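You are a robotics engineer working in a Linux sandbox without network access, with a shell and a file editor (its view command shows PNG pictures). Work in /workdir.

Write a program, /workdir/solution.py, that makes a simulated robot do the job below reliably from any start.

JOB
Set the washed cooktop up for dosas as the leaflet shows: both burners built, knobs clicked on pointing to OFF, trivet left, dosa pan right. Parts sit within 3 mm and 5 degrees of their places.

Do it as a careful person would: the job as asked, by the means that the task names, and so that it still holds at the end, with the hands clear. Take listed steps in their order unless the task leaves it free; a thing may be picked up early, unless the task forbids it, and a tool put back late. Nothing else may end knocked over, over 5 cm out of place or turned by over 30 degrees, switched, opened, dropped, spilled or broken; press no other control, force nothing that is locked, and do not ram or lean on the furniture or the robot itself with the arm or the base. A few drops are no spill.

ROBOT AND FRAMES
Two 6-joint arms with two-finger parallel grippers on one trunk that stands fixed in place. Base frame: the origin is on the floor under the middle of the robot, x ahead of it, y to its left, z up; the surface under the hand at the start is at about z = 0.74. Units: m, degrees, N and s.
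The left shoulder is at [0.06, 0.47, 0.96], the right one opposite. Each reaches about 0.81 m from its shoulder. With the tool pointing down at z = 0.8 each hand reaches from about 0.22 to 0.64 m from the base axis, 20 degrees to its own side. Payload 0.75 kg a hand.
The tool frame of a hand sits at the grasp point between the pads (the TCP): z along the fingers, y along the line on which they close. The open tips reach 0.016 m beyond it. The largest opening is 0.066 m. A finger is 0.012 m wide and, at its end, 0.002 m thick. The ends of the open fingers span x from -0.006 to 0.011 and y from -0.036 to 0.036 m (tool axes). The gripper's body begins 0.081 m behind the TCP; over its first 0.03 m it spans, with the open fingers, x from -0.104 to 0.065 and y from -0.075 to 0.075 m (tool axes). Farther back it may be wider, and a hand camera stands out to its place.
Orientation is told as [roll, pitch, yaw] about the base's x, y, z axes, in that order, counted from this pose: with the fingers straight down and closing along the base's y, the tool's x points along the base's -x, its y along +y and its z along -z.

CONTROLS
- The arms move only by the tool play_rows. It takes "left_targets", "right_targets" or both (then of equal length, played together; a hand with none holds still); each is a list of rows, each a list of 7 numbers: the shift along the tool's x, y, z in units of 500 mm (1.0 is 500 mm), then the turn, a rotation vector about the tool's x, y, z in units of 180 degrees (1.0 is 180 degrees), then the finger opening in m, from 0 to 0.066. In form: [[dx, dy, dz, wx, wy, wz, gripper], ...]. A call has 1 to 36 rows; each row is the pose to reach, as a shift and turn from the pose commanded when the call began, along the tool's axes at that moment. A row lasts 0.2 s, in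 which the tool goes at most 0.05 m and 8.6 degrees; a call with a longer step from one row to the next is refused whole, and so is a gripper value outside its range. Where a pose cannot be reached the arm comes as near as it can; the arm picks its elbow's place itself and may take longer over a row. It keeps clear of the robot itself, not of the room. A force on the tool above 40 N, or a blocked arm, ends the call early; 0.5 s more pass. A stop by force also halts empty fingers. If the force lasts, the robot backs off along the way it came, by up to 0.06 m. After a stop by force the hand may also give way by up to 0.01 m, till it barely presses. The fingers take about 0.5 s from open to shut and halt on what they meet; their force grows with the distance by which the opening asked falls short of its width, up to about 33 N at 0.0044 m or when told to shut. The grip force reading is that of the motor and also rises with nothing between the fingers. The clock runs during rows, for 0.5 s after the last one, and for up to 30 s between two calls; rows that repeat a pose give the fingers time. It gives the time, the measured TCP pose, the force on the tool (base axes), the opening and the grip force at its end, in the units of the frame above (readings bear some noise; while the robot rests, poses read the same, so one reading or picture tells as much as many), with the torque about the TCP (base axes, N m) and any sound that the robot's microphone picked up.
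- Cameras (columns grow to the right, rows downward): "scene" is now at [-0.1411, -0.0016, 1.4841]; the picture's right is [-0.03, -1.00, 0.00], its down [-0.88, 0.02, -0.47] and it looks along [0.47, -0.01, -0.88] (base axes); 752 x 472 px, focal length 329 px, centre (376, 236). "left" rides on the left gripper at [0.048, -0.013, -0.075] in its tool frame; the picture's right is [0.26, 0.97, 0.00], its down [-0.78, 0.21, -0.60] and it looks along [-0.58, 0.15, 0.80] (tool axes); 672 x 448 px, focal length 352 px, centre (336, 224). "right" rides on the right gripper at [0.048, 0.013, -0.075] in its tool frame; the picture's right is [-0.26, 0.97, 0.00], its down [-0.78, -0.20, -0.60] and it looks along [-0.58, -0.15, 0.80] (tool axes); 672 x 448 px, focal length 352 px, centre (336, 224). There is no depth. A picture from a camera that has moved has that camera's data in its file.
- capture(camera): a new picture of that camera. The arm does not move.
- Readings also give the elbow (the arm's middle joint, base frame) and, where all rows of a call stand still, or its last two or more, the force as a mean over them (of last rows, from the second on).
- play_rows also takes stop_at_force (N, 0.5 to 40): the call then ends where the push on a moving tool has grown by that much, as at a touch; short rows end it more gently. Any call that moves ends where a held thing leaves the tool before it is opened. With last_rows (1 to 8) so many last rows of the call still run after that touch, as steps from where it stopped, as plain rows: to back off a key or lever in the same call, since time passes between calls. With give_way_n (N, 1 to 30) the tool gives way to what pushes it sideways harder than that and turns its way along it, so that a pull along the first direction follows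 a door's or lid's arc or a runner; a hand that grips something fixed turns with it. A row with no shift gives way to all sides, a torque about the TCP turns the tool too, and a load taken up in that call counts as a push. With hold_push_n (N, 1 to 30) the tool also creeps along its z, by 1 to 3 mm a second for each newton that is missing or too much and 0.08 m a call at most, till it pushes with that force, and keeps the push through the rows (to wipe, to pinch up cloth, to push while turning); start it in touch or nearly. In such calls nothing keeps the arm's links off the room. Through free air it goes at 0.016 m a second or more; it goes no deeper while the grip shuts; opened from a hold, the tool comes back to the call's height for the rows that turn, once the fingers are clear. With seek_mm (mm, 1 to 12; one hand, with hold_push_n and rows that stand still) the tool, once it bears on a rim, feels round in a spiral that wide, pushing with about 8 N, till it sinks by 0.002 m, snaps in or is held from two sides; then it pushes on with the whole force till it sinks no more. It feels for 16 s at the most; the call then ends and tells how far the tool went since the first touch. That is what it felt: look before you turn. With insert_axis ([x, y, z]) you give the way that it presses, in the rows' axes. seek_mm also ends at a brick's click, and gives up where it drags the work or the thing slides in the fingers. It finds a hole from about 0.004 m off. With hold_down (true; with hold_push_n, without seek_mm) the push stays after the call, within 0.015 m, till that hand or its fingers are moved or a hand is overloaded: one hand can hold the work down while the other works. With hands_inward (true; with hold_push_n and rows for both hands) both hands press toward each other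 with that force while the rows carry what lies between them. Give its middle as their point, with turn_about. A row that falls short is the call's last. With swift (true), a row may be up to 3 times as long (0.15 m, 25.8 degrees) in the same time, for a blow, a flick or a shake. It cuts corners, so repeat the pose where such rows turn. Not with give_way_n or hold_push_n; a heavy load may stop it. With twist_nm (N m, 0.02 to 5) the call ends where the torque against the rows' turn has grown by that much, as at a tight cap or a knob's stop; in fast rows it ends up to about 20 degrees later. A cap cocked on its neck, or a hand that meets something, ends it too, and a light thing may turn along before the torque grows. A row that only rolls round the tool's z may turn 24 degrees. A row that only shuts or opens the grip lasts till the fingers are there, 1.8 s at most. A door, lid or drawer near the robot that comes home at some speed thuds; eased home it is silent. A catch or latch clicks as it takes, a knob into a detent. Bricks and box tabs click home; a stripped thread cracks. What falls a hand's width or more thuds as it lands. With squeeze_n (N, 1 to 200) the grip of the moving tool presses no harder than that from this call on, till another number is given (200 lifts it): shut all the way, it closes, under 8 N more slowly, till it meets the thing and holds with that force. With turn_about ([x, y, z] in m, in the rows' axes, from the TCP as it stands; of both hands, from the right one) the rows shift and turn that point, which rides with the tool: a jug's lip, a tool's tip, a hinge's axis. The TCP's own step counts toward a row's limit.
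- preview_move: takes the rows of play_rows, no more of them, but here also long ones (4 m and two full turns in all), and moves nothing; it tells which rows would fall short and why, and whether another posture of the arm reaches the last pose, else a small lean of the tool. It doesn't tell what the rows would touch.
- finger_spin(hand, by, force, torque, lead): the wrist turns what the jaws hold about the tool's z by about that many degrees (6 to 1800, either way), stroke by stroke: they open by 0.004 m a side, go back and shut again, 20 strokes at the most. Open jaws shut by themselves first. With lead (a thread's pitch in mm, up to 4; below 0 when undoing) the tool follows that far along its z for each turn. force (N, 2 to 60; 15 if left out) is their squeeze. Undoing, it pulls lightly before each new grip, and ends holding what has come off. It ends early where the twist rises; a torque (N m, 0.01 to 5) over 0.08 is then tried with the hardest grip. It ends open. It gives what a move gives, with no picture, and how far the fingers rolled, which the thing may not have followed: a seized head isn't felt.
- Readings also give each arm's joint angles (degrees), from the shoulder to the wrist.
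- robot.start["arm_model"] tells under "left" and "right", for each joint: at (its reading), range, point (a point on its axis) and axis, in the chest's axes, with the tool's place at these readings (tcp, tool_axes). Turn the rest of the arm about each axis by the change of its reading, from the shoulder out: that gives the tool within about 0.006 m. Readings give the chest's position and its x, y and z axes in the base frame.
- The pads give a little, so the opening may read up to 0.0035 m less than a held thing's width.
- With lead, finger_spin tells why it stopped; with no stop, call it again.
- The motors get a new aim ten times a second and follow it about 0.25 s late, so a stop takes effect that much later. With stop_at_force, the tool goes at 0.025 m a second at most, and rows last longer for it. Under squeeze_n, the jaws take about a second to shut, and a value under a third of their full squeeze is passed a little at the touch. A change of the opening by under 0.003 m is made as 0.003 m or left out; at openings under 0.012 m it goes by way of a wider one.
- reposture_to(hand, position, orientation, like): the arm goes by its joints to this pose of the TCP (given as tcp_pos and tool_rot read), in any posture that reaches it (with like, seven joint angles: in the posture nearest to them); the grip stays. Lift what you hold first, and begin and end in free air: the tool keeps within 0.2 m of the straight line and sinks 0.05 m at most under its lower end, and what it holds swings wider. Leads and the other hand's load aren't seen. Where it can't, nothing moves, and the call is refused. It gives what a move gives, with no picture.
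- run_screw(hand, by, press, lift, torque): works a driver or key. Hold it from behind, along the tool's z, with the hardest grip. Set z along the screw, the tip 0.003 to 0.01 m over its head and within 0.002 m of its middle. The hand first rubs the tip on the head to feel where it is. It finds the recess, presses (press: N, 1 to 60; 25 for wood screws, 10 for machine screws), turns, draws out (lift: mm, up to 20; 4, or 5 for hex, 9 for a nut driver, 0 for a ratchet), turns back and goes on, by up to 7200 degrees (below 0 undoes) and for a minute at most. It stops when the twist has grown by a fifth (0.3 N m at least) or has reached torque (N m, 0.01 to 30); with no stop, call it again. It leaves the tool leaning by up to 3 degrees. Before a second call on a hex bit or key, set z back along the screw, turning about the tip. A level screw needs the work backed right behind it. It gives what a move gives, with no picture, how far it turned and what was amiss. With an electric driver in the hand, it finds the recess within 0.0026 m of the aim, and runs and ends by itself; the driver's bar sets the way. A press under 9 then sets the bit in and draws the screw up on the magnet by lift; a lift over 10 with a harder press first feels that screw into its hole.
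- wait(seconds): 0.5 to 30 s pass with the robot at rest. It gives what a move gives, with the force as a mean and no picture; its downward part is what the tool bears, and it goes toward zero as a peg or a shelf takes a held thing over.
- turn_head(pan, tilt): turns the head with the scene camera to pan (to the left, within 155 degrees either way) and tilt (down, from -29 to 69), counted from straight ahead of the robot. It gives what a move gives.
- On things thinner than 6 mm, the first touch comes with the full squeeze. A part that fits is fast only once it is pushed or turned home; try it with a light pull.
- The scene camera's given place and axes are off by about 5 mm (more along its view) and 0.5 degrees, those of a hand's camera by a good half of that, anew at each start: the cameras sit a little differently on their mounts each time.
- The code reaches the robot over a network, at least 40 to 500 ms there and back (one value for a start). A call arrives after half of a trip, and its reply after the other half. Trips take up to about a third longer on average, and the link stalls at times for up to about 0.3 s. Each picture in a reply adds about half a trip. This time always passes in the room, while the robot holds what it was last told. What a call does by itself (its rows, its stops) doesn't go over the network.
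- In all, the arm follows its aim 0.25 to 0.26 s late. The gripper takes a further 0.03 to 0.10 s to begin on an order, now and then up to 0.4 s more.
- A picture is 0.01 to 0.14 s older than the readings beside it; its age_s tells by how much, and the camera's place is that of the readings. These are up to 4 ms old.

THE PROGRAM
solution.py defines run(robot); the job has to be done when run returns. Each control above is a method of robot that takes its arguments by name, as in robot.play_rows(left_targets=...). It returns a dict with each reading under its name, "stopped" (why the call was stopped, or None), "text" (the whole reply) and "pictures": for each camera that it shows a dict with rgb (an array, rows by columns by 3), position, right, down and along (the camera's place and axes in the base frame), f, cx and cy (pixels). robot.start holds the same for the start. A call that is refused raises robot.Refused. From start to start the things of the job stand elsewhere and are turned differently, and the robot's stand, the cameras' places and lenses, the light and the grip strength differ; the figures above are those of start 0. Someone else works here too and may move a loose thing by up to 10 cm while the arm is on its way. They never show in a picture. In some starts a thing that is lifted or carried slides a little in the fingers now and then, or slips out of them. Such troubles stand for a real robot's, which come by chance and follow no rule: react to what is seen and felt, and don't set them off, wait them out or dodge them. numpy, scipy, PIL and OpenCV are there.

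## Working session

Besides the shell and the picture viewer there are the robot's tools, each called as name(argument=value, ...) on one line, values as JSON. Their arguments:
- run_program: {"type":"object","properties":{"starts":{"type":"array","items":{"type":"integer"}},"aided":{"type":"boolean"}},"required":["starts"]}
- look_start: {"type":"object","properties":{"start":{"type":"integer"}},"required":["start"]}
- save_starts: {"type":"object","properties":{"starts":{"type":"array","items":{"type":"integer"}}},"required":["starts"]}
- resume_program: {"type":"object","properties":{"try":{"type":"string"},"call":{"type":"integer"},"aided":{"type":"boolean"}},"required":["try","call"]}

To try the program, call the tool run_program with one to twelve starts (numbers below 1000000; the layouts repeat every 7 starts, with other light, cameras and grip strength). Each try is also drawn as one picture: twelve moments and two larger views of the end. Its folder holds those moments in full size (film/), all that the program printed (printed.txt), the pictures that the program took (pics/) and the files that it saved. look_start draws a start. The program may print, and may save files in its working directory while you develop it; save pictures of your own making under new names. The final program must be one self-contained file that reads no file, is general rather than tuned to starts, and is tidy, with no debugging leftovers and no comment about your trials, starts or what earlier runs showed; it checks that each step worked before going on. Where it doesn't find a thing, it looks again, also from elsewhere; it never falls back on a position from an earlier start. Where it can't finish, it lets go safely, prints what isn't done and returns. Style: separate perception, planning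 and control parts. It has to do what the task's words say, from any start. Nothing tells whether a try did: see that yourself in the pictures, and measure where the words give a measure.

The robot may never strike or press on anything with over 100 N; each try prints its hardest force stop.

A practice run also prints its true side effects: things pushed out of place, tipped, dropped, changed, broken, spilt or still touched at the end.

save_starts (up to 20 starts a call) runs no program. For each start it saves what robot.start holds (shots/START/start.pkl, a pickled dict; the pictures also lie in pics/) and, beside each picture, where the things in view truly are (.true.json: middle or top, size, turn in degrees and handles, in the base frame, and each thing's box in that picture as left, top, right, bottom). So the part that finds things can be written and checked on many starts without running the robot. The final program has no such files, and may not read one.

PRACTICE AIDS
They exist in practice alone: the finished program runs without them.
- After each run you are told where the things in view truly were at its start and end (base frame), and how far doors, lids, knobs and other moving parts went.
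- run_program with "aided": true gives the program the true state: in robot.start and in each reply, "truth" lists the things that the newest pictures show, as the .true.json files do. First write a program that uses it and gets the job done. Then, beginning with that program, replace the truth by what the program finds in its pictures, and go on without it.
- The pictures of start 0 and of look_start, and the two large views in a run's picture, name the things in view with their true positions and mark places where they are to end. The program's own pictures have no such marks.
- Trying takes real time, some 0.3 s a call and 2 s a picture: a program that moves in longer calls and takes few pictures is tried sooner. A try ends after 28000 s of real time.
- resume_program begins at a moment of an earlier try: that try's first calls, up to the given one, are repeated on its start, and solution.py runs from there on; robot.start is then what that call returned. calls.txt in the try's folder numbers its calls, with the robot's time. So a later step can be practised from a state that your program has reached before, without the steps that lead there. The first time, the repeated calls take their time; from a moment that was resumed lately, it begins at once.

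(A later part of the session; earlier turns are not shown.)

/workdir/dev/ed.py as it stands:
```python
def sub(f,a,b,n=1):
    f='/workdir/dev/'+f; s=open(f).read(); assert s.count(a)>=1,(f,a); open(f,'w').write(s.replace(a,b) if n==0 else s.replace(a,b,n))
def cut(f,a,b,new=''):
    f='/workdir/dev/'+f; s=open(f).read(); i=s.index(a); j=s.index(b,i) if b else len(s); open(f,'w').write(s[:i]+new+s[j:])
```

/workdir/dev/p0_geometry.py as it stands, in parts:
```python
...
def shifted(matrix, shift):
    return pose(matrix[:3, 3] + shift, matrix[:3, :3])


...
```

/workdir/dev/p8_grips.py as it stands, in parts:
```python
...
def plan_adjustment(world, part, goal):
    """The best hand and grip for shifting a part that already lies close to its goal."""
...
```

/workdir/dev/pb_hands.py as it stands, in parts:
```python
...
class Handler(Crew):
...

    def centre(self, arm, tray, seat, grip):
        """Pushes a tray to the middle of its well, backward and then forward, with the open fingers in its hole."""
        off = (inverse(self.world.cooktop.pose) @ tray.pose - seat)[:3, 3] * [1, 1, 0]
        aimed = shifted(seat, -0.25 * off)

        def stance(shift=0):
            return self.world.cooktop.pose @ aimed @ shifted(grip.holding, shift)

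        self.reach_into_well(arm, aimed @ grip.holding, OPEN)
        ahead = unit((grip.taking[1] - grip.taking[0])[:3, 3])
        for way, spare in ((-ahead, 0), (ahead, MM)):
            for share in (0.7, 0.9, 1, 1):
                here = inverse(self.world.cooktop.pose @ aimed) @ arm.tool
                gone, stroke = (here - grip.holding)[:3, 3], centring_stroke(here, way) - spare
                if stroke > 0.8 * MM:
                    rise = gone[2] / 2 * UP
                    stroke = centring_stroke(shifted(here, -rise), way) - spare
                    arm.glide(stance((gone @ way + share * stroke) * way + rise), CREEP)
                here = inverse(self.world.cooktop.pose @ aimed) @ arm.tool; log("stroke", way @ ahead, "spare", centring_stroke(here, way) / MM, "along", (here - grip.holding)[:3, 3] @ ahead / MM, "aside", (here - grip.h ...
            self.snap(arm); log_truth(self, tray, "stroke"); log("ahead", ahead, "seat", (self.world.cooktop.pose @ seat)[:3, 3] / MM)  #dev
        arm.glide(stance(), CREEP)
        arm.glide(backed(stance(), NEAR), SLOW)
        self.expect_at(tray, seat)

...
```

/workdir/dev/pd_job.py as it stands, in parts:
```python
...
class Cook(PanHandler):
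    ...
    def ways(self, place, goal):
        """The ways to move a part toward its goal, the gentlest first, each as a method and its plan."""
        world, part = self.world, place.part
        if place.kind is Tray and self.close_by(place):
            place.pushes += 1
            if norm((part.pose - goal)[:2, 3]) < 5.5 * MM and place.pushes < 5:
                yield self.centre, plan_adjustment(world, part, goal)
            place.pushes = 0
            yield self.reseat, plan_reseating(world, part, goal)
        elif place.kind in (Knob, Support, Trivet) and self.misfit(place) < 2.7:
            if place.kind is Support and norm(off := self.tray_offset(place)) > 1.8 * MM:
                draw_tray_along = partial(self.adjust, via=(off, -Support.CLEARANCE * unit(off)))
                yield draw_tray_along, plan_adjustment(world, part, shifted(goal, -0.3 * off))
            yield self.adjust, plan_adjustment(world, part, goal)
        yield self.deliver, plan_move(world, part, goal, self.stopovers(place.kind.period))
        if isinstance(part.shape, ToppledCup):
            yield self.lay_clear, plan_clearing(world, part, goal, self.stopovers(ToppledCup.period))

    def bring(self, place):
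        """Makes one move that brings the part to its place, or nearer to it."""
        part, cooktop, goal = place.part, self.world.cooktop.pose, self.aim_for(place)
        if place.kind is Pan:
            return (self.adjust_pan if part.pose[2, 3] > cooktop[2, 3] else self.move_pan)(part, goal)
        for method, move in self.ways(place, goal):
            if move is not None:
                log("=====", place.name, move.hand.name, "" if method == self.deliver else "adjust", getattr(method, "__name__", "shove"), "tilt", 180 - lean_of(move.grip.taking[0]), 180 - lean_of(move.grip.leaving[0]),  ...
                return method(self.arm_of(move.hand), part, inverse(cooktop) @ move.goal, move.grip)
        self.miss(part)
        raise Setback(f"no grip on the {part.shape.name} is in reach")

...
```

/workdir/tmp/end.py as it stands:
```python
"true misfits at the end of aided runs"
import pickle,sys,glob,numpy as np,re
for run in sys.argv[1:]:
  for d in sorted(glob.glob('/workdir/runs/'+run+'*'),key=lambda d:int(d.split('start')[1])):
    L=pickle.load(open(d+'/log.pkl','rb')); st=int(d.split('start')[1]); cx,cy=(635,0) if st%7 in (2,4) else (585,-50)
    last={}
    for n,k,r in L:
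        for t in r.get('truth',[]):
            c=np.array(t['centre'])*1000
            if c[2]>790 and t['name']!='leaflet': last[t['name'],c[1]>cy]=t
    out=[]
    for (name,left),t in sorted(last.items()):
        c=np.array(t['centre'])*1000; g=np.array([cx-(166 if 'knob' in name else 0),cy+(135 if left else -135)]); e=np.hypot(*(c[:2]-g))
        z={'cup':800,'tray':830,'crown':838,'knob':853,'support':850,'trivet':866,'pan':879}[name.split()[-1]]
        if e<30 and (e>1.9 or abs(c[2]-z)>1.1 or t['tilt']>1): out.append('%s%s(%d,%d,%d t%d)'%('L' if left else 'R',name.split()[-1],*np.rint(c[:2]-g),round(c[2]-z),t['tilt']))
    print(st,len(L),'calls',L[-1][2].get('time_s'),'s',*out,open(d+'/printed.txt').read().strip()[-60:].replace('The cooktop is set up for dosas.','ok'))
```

```bash
cd /workdir/dev; python3 - <<'E'
from ed import *
sub('pb_hands.py','''    def centre(self, arm, tray, seat, grip):
        """Pushes a tray to the middle of its well, backward and then forward, with the open fingers in its hole."""''','''    def centre(self, arm, tray, seat, grip, overshoot):
        """Pushes a tray to the middle of its well, backward and then forward, with the open fingers in its hole.
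        It aims past the middle by a share of what the tray is off."""''')
sub('pb_hands.py','''shifted(seat, -0.25 * off)''','''shifted(seat, -overshoot * off)''')
sub('pb_hands.py','''(ahead, MM))''','''(ahead, 1.4 * MM))''')
sub('pd_job.py','''                yield self.centre, plan_adjustment(world, part, goal)''','''                overshoot = 0.25 if place.pushes == 1 else 0.7
                yield partial(self.centre, overshoot=overshoot), plan_adjustment(world, part, goal)''')
sub('pd_job.py','''getattr(method, "__name__", "shove")''','''getattr(method, "func", method).__name__ + " shove" * ("via" in getattr(method, "keywords", ()))''')
E
cd ..; s(){ grep -v "settle\|sighting\|short\|fit \|INHAND" runs/$1/log.txt | awk -F'[][ ]' '($2>='$2' && $2<='$3')' | cut -c1-170; }; grep "=====.*trivet\|MISFIT left trivet" runs/095_start113/log.txt | cut -c1-120
```

```text
[329 916s] ===== left trivet right  deliver tilt 0 0 w 17 cost 9.78 goal [-148.   -0.    0.] -90
[349 969s] ===== left trivet left  deliver tilt 24 24 w 17 cost 1.68 goal [  0.  135.   28.3] -90
[375 1039s] MISFIT left trivet [-0.06  2.58  0.36] lean 0.133 yaw 0.572
[375 1039s] ===== left trivet left adjust adjust tilt 24 24 w 17 cost 1.36 goal [  0.  135.   28.3] -90
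[393 1087s] MISFIT left trivet [-0.24  0.26  0.49] lean 0.148 yaw -0.229
[485 1342s] MISFIT left trivet [-0.23  0.29  0.62] lean 0.191 yaw -0.222
```

run_program(starts=[119,121,122,123,124,125,126,127,128,129,130,131], aided=true)

```text
start 119: the program ran to its end; ended at 1399 s after 509 calls; force stops 0; side effects: none; picture: runs/096_start119/film.png
truly, at the start (base frame, m): burner cup middle [0.351, 0.064, 0.777], turned -77.0 degrees; washed drip tray middle [0.29, 0.223, 0.747], turned -92.0 degrees; brass burner crown middle [0.352, -0.12, 0.748], turned -120.0 degrees; washed pan support middle [0.586, 0.337, 0.755], turned -59.0 degrees; burner cup middle [0.34, -0.023, 0.776], turned -108.0 degrees; washed drip tray middle [0.32, -0.55, 0.747], turned -99.0 degrees; brass burner crown middle [0.257, -0.074, 0.748], turned -92.0 degrees; washed pan support middle [0.412, 0.473, 0.755], turned -39.0 degrees; washed trivet middle [0.291, -0.299, 0.745], turned -61.0 degrees; washed dosa pan middle [0.672, -0.513, 0.753], turned 2.0 degrees; cooktop knob middle [0.249, 0.061, 0.756], turned -29.0 degrees; cooktop knob middle [0.233, -0.158, 0.756], turned -165.0 degrees
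truly, at the end (base frame, m): burner cup middle [0.585, 0.085, 0.8], turned -127.0 degrees; washed drip tray middle [0.584, 0.086, 0.83], turned 18.0 degrees; washed pan support middle [0.585, -0.184, 0.85], turned -45.0 degrees; washed drip tray middle [0.586, -0.185, 0.83], turned 107.0 degrees; brass burner crown middle [0.584, 0.085, 0.838], turned -24.0 degrees; washed pan support middle [0.585, 0.085, 0.85], turned 136.0 degrees; washed trivet middle [0.585, 0.085, 0.866], turned -90.0 degrees; washed dosa pan middle [0.585, -0.184, 0.879], turned -65.0 degrees; cooktop knob middle [0.419, 0.085, 0.853], turned -90.0 degrees; cooktop knob middle [0.419, -0.185, 0.853], turned -90.0 degrees
The cooktop is set up for dosas.

start 121: the program ran to its end; ended at 1134 s after 448 calls; force stops 0; side effects: none; picture: runs/096_start121/film.png
truly, at the start (base frame, m): burner cup middle [0.385, 0.119, 0.776], turned -100.0 degrees; washed drip tray middle [0.328, 0.26, 0.747], turned -88.0 degrees; brass burner crown middle [0.384, -0.092, 0.748], turned -91.0 degrees; washed pan support middle [0.646, 0.378, 0.755], turned -80.0 degrees; burner cup middle [0.39, 0.034, 0.776], turned -87.0 degrees; washed drip tray middle [0.327, -0.429, 0.747], turned -85.0 degrees; brass burner crown middle [0.261, -0.017, 0.748], turned -84.0 degrees; washed pan support middle [0.396, 0.511, 0.755], turned -36.0 degrees; washed trivet middle [0.314, -0.242, 0.745], turned -110.0 degrees; washed dosa pan middle [0.645, -0.43, 0.753], turned -12.0 degrees; cooktop knob middle [0.3, 0.107, 0.756], turned -21.0 degrees; cooktop knob middle [0.289, -0.121, 0.756], turned -160.0 degrees
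truly, at the end (base frame, m): burner cup middle [0.635, 0.135, 0.8], turned -130.0 degrees; washed drip tray middle [0.634, 0.135, 0.83], turned 61.0 degrees; washed pan support middle [0.635, -0.135, 0.85], turned -135.0 degrees; washed drip tray middle [0.635, -0.135, 0.83], turned -24.0 degrees; brass burner crown middle [0.635, 0.135, 0.838], turned 45.0 degrees; washed pan support middle [0.635, 0.135, 0.85], turned 135.0 degrees; washed trivet middle [0.636, 0.135, 0.866], turned -90.0 degrees; washed dosa pan middle [0.635, -0.134, 0.879], turned -65.0 degrees; cooktop knob middle [0.469, 0.135, 0.853], turned -90.0 degrees; cooktop knob middle [0.469, -0.135, 0.853], turned -91.0 degrees
The cooktop is set up for dosas.

start 122: the program ran to its end; ended at 1407 s after 582 calls; force stops 0; side effects: none; picture: runs/096_start122/film.png
truly, at the start (base frame, m): burner cup middle [0.32, 0.06, 0.776], turned -89.0 degrees; washed drip tray middle [0.28, 0.222, 0.747], turned -91.0 degrees; brass burner crown middle [0.354, -0.118, 0.748], turned -124.0 degrees; washed pan support middle [0.704, 0.391, 0.755], turned -58.0 degrees; burner cup middle [0.351, -0.016, 0.777], turned -91.0 degrees; washed drip tray middle [0.287, -0.525, 0.747], turned -97.0 degrees; brass burner crown middle [0.229, -0.074, 0.748], turned -80.0 degrees; washed pan support middle [0.37, 0.474, 0.755], turned -35.0 degrees; washed trivet middle [0.28, -0.293, 0.745], turned -90.0 degrees; washed dosa pan middle [0.615, -0.484, 0.753], turned -16.0 degrees; cooktop knob middle [0.237, 0.041, 0.756], turned -27.0 degrees; cooktop knob middle [0.232, -0.176, 0.756], turned -172.0 degrees
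truly, at the end (base frame, m): burner cup middle [0.585, 0.085, 0.8], turned -110.0 degrees; washed drip tray middle [0.585, 0.084, 0.83], turned -132.0 degrees; washed pan support middle [0.585, -0.186, 0.85], turned -135.0 degrees; washed drip tray middle [0.584, -0.185, 0.83], turned 74.0 degrees; brass burner crown middle [0.585, 0.085, 0.838], turned 32.0 degrees; washed pan support middle [0.585, 0.085, 0.85], turned 135.0 degrees; washed trivet middle [0.586, 0.085, 0.866], turned -90.0 degrees; washed dosa pan middle [0.584, -0.185, 0.879], turned -65.0 degrees; cooktop knob middle [0.419, 0.085, 0.853], turned -90.0 degrees; cooktop knob middle [0.419, -0.185, 0.853], turned -90.0 degrees
The cooktop is set up for dosas.

start 123: the program ran to its end; ended at 1429 s after 567 calls; force stops 0; side effects: none; picture: runs/096_start123/film.png
truly, at the start (base frame, m): burner cup middle [0.372, 0.129, 0.776], turned -101.0 degrees; washed drip tray middle [0.322, 0.268, 0.747], turned -90.0 degrees; brass burner crown middle [0.375, -0.067, 0.748], turned -125.0 degrees; washed pan support middle [0.702, 0.396, 0.755], turned -62.0 degrees; burner cup middle [0.375, 0.034, 0.776], turned -85.0 degrees; washed drip tray middle [0.336, -0.459, 0.747], turned -90.0 degrees; brass burner crown middle [0.288, -0.023, 0.748], turned -95.0 degrees; washed pan support middle [0.4, 0.527, 0.755], turned -42.0 degrees; washed trivet middle [0.293, -0.246, 0.745], turned -95.0 degrees; washed dosa pan middle [0.648, -0.463, 0.753], turned 7.0 degrees; cooktop knob middle [0.291, 0.063, 0.756], turned -36.0 degrees; cooktop knob middle [0.272, -0.107, 0.756], turned -175.0 degrees
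truly, at the end (base frame, m): burner cup middle [0.635, 0.135, 0.8], turned -135.0 degrees; washed drip tray middle [0.635, 0.135, 0.83], turned 59.0 degrees; washed pan support middle [0.635, -0.134, 0.85], turned -135.0 degrees; washed drip tray middle [0.636, -0.135, 0.83], turned -20.0 degrees; brass burner crown middle [0.635, 0.135, 0.838], turned -38.0 degrees; washed pan support middle [0.636, 0.134, 0.85], turned 135.0 degrees; washed trivet middle [0.635, 0.136, 0.866], turned -90.0 degrees; washed dosa pan middle [0.635, -0.137, 0.879], turned -65.0 degrees; cooktop knob middle [0.469, 0.135, 0.853], turned -90.0 degrees; cooktop knob middle [0.469, -0.135, 0.853], turned -90.0 degrees
The cooktop is set up for dosas.

start 124: the program ran to its end; ended at 1199 s after 491 calls; force stops 0; side effects: none; picture: runs/096_start124/film.png
truly, at the start (base frame, m): burner cup middle [0.348, 0.085, 0.776], turned -108.0 degrees; washed drip tray middle [0.288, 0.23, 0.747], turned -90.0 degrees; brass burner crown middle [0.341, -0.128, 0.748], turned -126.0 degrees; washed pan support middle [0.613, 0.321, 0.755], turned -93.0 degrees; burner cup middle [0.327, -0.003, 0.776], turned -108.0 degrees; washed drip tray middle [0.299, -0.509, 0.747], turned -105.0 degrees; brass burner crown middle [0.226, -0.068, 0.748], turned -88.0 degrees; washed pan support middle [0.345, 0.455, 0.755], turned -40.0 degrees; washed trivet middle [0.281, -0.291, 0.745], turned -87.0 degrees; washed dosa pan middle [0.624, -0.47, 0.753], turned -6.0 degrees; cooktop knob middle [0.219, 0.051, 0.756], turned -21.0 degrees; cooktop knob middle [0.247, -0.145, 0.756], turned 176.0 degrees
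truly, at the end (base frame, m): burner cup middle [0.585, 0.085, 0.8], turned -147.0 degrees; washed drip tray middle [0.586, 0.085, 0.83], turned -59.0 degrees; washed pan support middle [0.585, -0.186, 0.85], turned -135.0 degrees; washed drip tray middle [0.584, -0.186, 0.83], turned -66.0 degrees; brass burner crown middle [0.586, 0.085, 0.838], turned 32.0 degrees; washed pan support middle [0.585, 0.085, 0.85], turned 45.0 degrees; washed trivet middle [0.586, 0.084, 0.866], turned -90.0 degrees; washed dosa pan middle [0.583, -0.186, 0.879], turned -65.0 degrees; cooktop knob middle [0.419, 0.085, 0.853], turned -90.0 degrees; cooktop knob middle [0.419, -0.185, 0.853], turned -91.0 degrees
The cooktop is set up for dosas.

start 125: the program ran to its end; ended at 1379 s after 535 calls; force stops 0; side effects: none; picture: runs/096_start125/film.png
truly, at the start (base frame, m): burner cup middle [0.317, 0.074, 0.776], turned -100.0 degrees; washed drip tray middle [0.285, 0.223, 0.747], turned -89.0 degrees; brass burner crown middle [0.335, -0.155, 0.748], turned -97.0 degrees; washed pan support middle [0.674, 0.35, 0.755], turned -76.0 degrees; burner cup middle [0.337, -0.024, 0.776], turned -91.0 degrees; washed drip tray middle [0.31, -0.475, 0.747], turned -91.0 degrees; brass burner crown middle [0.25, -0.068, 0.748], turned -85.0 degrees; washed pan support middle [0.378, 0.457, 0.755], turned -51.0 degrees; washed trivet middle [0.244, -0.286, 0.745], turned -89.0 degrees; washed dosa pan middle [0.652, -0.515, 0.753], turned 23.0 degrees; cooktop knob middle [0.232, 0.055, 0.756], turned -71.0 degrees; cooktop knob middle [0.241, -0.171, 0.756], turned -179.0 degrees
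truly, at the end (base frame, m): burner cup middle [0.585, 0.085, 0.8], turned -140.0 degrees; washed drip tray middle [0.585, 0.085, 0.83], turned -69.0 degrees; washed pan support middle [0.584, -0.186, 0.85], turned -135.0 degrees; washed drip tray middle [0.584, -0.185, 0.83], turned 77.0 degrees; brass burner crown middle [0.584, 0.085, 0.838], turned 35.0 degrees; washed pan support middle [0.585, 0.084, 0.85], turned 135.0 degrees; washed trivet middle [0.585, 0.085, 0.866], turned -90.0 degrees; washed dosa pan middle [0.586, -0.184, 0.879], turned -65.0 degrees; cooktop knob middle [0.419, 0.085, 0.853], turned -91.0 degrees; cooktop knob middle [0.419, -0.185, 0.853], turned -90.0 degrees
The cooktop is set up for dosas.

start 126: the program ran to its end; ended at 1331 s after 477 calls; force stops 0; side effects: none; picture: runs/096_start126/film.png
truly, at the start (base frame, m): burner cup middle [0.351, 0.064, 0.777], turned -77.0 degrees; washed drip tray middle [0.29, 0.222, 0.747], turned -92.0 degrees; brass burner crown middle [0.352, -0.121, 0.748], turned -120.0 degrees; washed pan support middle [0.586, 0.337, 0.755], turned -59.0 degrees; burner cup middle [0.34, -0.023, 0.776], turned -108.0 degrees; washed drip tray middle [0.32, -0.55, 0.747], turned -99.0 degrees; brass burner crown middle [0.257, -0.075, 0.748], turned -92.0 degrees; washed pan support middle [0.412, 0.473, 0.755], turned -39.0 degrees; washed trivet middle [0.291, -0.299, 0.745], turned -61.0 degrees; washed dosa pan middle [0.672, -0.513, 0.753], turned 2.0 degrees; cooktop knob middle [0.249, 0.061, 0.756], turned -30.0 degrees; cooktop knob middle [0.232, -0.158, 0.756], turned -165.0 degrees
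truly, at the end (base frame, m): burner cup middle [0.585, 0.084, 0.8], turned -127.0 degrees; washed drip tray middle [0.585, 0.085, 0.83], turned -66.0 degrees; washed pan support middle [0.583, -0.185, 0.85], turned -45.0 degrees; washed drip tray middle [0.584, -0.185, 0.83], turned 107.0 degrees; brass burner crown middle [0.585, 0.084, 0.838], turned -22.0 degrees; washed pan support middle [0.585, 0.084, 0.85], turned 135.0 degrees; washed trivet middle [0.586, 0.085, 0.866], turned -90.0 degrees; washed dosa pan middle [0.584, -0.186, 0.879], turned -65.0 degrees; cooktop knob middle [0.419, 0.085, 0.853], turned -90.0 degrees; cooktop knob middle [0.419, -0.185, 0.853], turned -90.0 degrees
The cooktop is set up for dosas.

start 127: the program ran to its end; ended at 1265 s after 514 calls; force stops 0; side effects: none; picture: runs/096_start127/film.png
truly, at the start (base frame, m): burner cup middle [0.344, 0.085, 0.776], turned -83.0 degrees; washed drip tray middle [0.289, 0.223, 0.747], turned -90.0 degrees; brass burner crown middle [0.353, -0.101, 0.748], turned -107.0 degrees; washed pan support middle [0.608, 0.325, 0.755], turned -50.0 degrees; burner cup middle [0.347, -0.003, 0.776], turned -85.0 degrees; washed drip tray middle [0.308, -0.495, 0.747], turned -98.0 degrees; brass burner crown middle [0.241, -0.068, 0.748], turned -107.0 degrees; washed pan support middle [0.329, 0.466, 0.755], turned -42.0 degrees; washed trivet middle [0.339, -0.311, 0.745], turned -91.0 degrees; washed dosa pan middle [0.62, -0.458, 0.753], turned -3.0 degrees; cooktop knob middle [0.235, 0.076, 0.756], turned -50.0 degrees; cooktop knob middle [0.351, -0.191, 0.756], turned -138.0 degrees
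truly, at the end (base frame, m): burner cup middle [0.585, 0.085, 0.8], turned -114.0 degrees; washed drip tray middle [0.585, 0.085, 0.83], turned -70.0 degrees; washed pan support middle [0.585, -0.185, 0.85], turned -45.0 degrees; washed drip tray middle [0.585, -0.185, 0.83], turned -176.0 degrees; brass burner crown middle [0.585, 0.084, 0.838], turned 12.0 degrees; washed pan support middle [0.586, 0.084, 0.85], turned 136.0 degrees; washed trivet middle [0.586, 0.085, 0.866], turned -91.0 degrees; washed dosa pan middle [0.584, -0.184, 0.879], turned -65.0 degrees; cooktop knob middle [0.419, 0.085, 0.853], turned -88.0 degrees; cooktop knob middle [0.419, -0.185, 0.853], turned -90.0 degrees
The cooktop is set up for dosas.

start 128: the program ran to its end; ended at 1191 s after 454 calls; force stops 0; side effects: none; picture: runs/096_start128/film.png
truly, at the start (base frame, m): burner cup middle [0.385, 0.119, 0.776], turned -100.0 degrees; washed drip tray middle [0.328, 0.26, 0.747], turned -88.0 degrees; brass burner crown middle [0.384, -0.092, 0.748], turned -91.0 degrees; washed pan support middle [0.646, 0.378, 0.755], turned -80.0 degrees; burner cup middle [0.39, 0.034, 0.776], turned -87.0 degrees; washed drip tray middle [0.327, -0.429, 0.747], turned -85.0 degrees; brass burner crown middle [0.261, -0.017, 0.748], turned -84.0 degrees; washed pan support middle [0.396, 0.511, 0.755], turned -36.0 degrees; washed trivet middle [0.314, -0.242, 0.745], turned -110.0 degrees; washed dosa pan middle [0.645, -0.43, 0.753], turned -12.0 degrees; cooktop knob middle [0.3, 0.107, 0.756], turned -21.0 degrees; cooktop knob middle [0.289, -0.121, 0.756], turned -160.0 degrees
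truly, at the end (base frame, m): burner cup middle [0.634, 0.135, 0.8], turned -130.0 degrees; washed drip tray middle [0.635, 0.135, 0.83], turned 60.0 degrees; washed pan support middle [0.634, -0.134, 0.85], turned -135.0 degrees; washed drip tray middle [0.634, -0.136, 0.83], turned -35.0 degrees; brass burner crown middle [0.634, 0.135, 0.838], turned 45.0 degrees; washed pan support middle [0.634, 0.134, 0.85], turned 136.0 degrees; washed trivet middle [0.636, 0.135, 0.866], turned -89.0 degrees; washed dosa pan middle [0.633, -0.135, 0.879], turned -65.0 degrees; cooktop knob middle [0.469, 0.135, 0.853], turned -90.0 degrees; cooktop knob middle [0.469, -0.135, 0.853], turned -91.0 degrees
The cooktop is set up for dosas.

start 129: the program ran to its end; ended at 1353 s after 467 calls; force stops 0; side effects: none; picture: runs/096_start129/film.png
truly, at the start (base frame, m): burner cup middle [0.321, 0.06, 0.776], turned -89.0 degrees; washed drip tray middle [0.28, 0.222, 0.747], turned -91.0 degrees; brass burner crown middle [0.354, -0.118, 0.748], turned -124.0 degrees; washed pan support middle [0.704, 0.391, 0.755], turned -58.0 degrees; burner cup middle [0.351, -0.016, 0.777], turned -91.0 degrees; washed drip tray middle [0.287, -0.525, 0.747], turned -97.0 degrees; brass burner crown middle [0.229, -0.074, 0.748], turned -80.0 degrees; washed pan support middle [0.37, 0.474, 0.755], turned -35.0 degrees; washed trivet middle [0.28, -0.293, 0.745], turned -90.0 degrees; washed dosa pan middle [0.615, -0.484, 0.753], turned -17.0 degrees; cooktop knob middle [0.237, 0.041, 0.756], turned -27.0 degrees; cooktop knob middle [0.232, -0.176, 0.756], turned -172.0 degrees
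truly, at the end (base frame, m): burner cup middle [0.585, 0.085, 0.8], turned -109.0 degrees; washed drip tray middle [0.585, 0.085, 0.83], turned -60.0 degrees; washed pan support middle [0.585, -0.186, 0.85], turned -135.0 degrees; washed drip tray middle [0.585, -0.186, 0.83], turned 73.0 degrees; brass burner crown middle [0.585, 0.085, 0.838], turned 39.0 degrees; washed pan support middle [0.585, 0.084, 0.85], turned 135.0 degrees; washed trivet middle [0.586, 0.085, 0.866], turned -90.0 degrees; washed dosa pan middle [0.587, -0.185, 0.879], turned -66.0 degrees; cooktop knob middle [0.419, 0.085, 0.853], turned -90.0 degrees; cooktop knob middle [0.419, -0.185, 0.853], turned -89.0 degrees
The cooktop is set up for dosas.

start 130: the program ran to its end; ended at 1107 s after 455 calls; force stops 0; side effects: none; picture: runs/096_start130/film.png
truly, at the start (base frame, m): burner cup middle [0.372, 0.129, 0.776], turned -101.0 degrees; washed drip tray middle [0.322, 0.268, 0.747], turned -90.0 degrees; brass burner crown middle [0.375, -0.067, 0.748], turned -125.0 degrees; washed pan support middle [0.702, 0.396, 0.755], turned -62.0 degrees; burner cup middle [0.375, 0.034, 0.776], turned -85.0 degrees; washed drip tray middle [0.336, -0.459, 0.747], turned -90.0 degrees; brass burner crown middle [0.288, -0.023, 0.748], turned -95.0 degrees; washed pan support middle [0.4, 0.527, 0.755], turned -42.0 degrees; washed trivet middle [0.293, -0.246, 0.745], turned -95.0 degrees; washed dosa pan middle [0.648, -0.463, 0.753], turned 7.0 degrees; cooktop knob middle [0.291, 0.063, 0.756], turned -36.0 degrees; cooktop knob middle [0.272, -0.107, 0.756], turned -175.0 degrees
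truly, at the end (base frame, m): burner cup middle [0.635, 0.135, 0.8], turned 45.0 degrees; washed drip tray middle [0.635, 0.135, 0.83], turned 59.0 degrees; washed pan support middle [0.634, -0.135, 0.85], turned -135.0 degrees; washed drip tray middle [0.634, -0.136, 0.83], turned -16.0 degrees; brass burner crown middle [0.635, 0.135, 0.838], turned -41.0 degrees; washed pan support middle [0.635, 0.135, 0.85], turned 135.0 degrees; washed trivet middle [0.635, 0.136, 0.866], turned -90.0 degrees; washed dosa pan middle [0.634, -0.136, 0.879], turned -65.0 degrees; cooktop knob middle [0.469, 0.135, 0.853], turned -90.0 degrees; cooktop knob middle [0.469, -0.135, 0.853], turned -90.0 degrees
The cooktop is set up for dosas.

start 131: the program ran to its end; ended at 1205 s after 494 calls; force stops 1, the hardest at 40 N; side effects: none; picture: runs/096_start131/film.png
truly, at the start (base frame, m): burner cup middle [0.348, 0.085, 0.776], turned -108.0 degrees; washed drip tray middle [0.288, 0.23, 0.747], turned -90.0 degrees; brass burner crown middle [0.341, -0.128, 0.748], turned -126.0 degrees; washed pan support middle [0.613, 0.321, 0.755], turned -93.0 degrees; burner cup middle [0.327, -0.003, 0.776], turned -108.0 degrees; washed drip tray middle [0.299, -0.509, 0.747], turned -105.0 degrees; brass burner crown middle [0.226, -0.068, 0.748], turned -88.0 degrees; washed pan support middle [0.345, 0.455, 0.755], turned -40.0 degrees; washed trivet middle [0.281, -0.291, 0.745], turned -87.0 degrees; washed dosa pan middle [0.624, -0.47, 0.753], turned -6.0 degrees; cooktop knob middle [0.219, 0.051, 0.756], turned -21.0 degrees; cooktop knob middle [0.247, -0.145, 0.756], turned 176.0 degrees
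truly, at the end (base frame, m): burner cup middle [0.585, 0.085, 0.8], turned -148.0 degrees; washed drip tray middle [0.585, 0.084, 0.83], turned -61.0 degrees; washed pan support middle [0.585, -0.186, 0.85], turned -135.0 degrees; washed drip tray middle [0.585, -0.186, 0.83], turned -33.0 degrees; brass burner crown middle [0.585, 0.085, 0.838], turned 32.0 degrees; washed pan support middle [0.584, 0.083, 0.85], turned 135.0 degrees; washed trivet middle [0.586, 0.084, 0.866], turned -90.0 degrees; washed dosa pan middle [0.582, -0.184, 0.879], turned -65.0 degrees; cooktop knob middle [0.419, 0.085, 0.853], turned -90.0 degrees; cooktop knob middle [0.419, -0.185, 0.853], turned -90.0 degrees
The cooktop is set up for dosas.
```

```bash
cd /workdir; grep "MISFIT right dosa" runs/096_start131/log.txt; python3 tmp/end.py $(ls runs | grep ^096_)
```

```text
[490 1187s] MISFIT right dosa pan [-1.48 -1.79  0.03] lean 0.46 yaw 0.0728
119 509 calls 1398.7 s ok
121 448 calls 1134.0 s ok
122 582 calls 1407.3 s ok
123 567 calls 1429.1 s Rpan(0,-2,0 t0) ok
124 491 calls 1199.4 s Rpan(-2,-1,0 t0) ok
125 535 calls 1378.6 s ok
126 477 calls 1330.5 s Rsupport(-2,0,0 t0) ok
127 514 calls 1264.8 s ok
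128 454 calls 1190.5 s Rpan(-2,0,0 t0) ok
129 467 calls 1352.8 s Rpan(2,0,0 t0) ok
130 455 calls 1107.1 s ok
131 494 calls 1205.0 s Rpan(-3,1,0 t0) Lsupport(-1,-2,0 t0) ok
```

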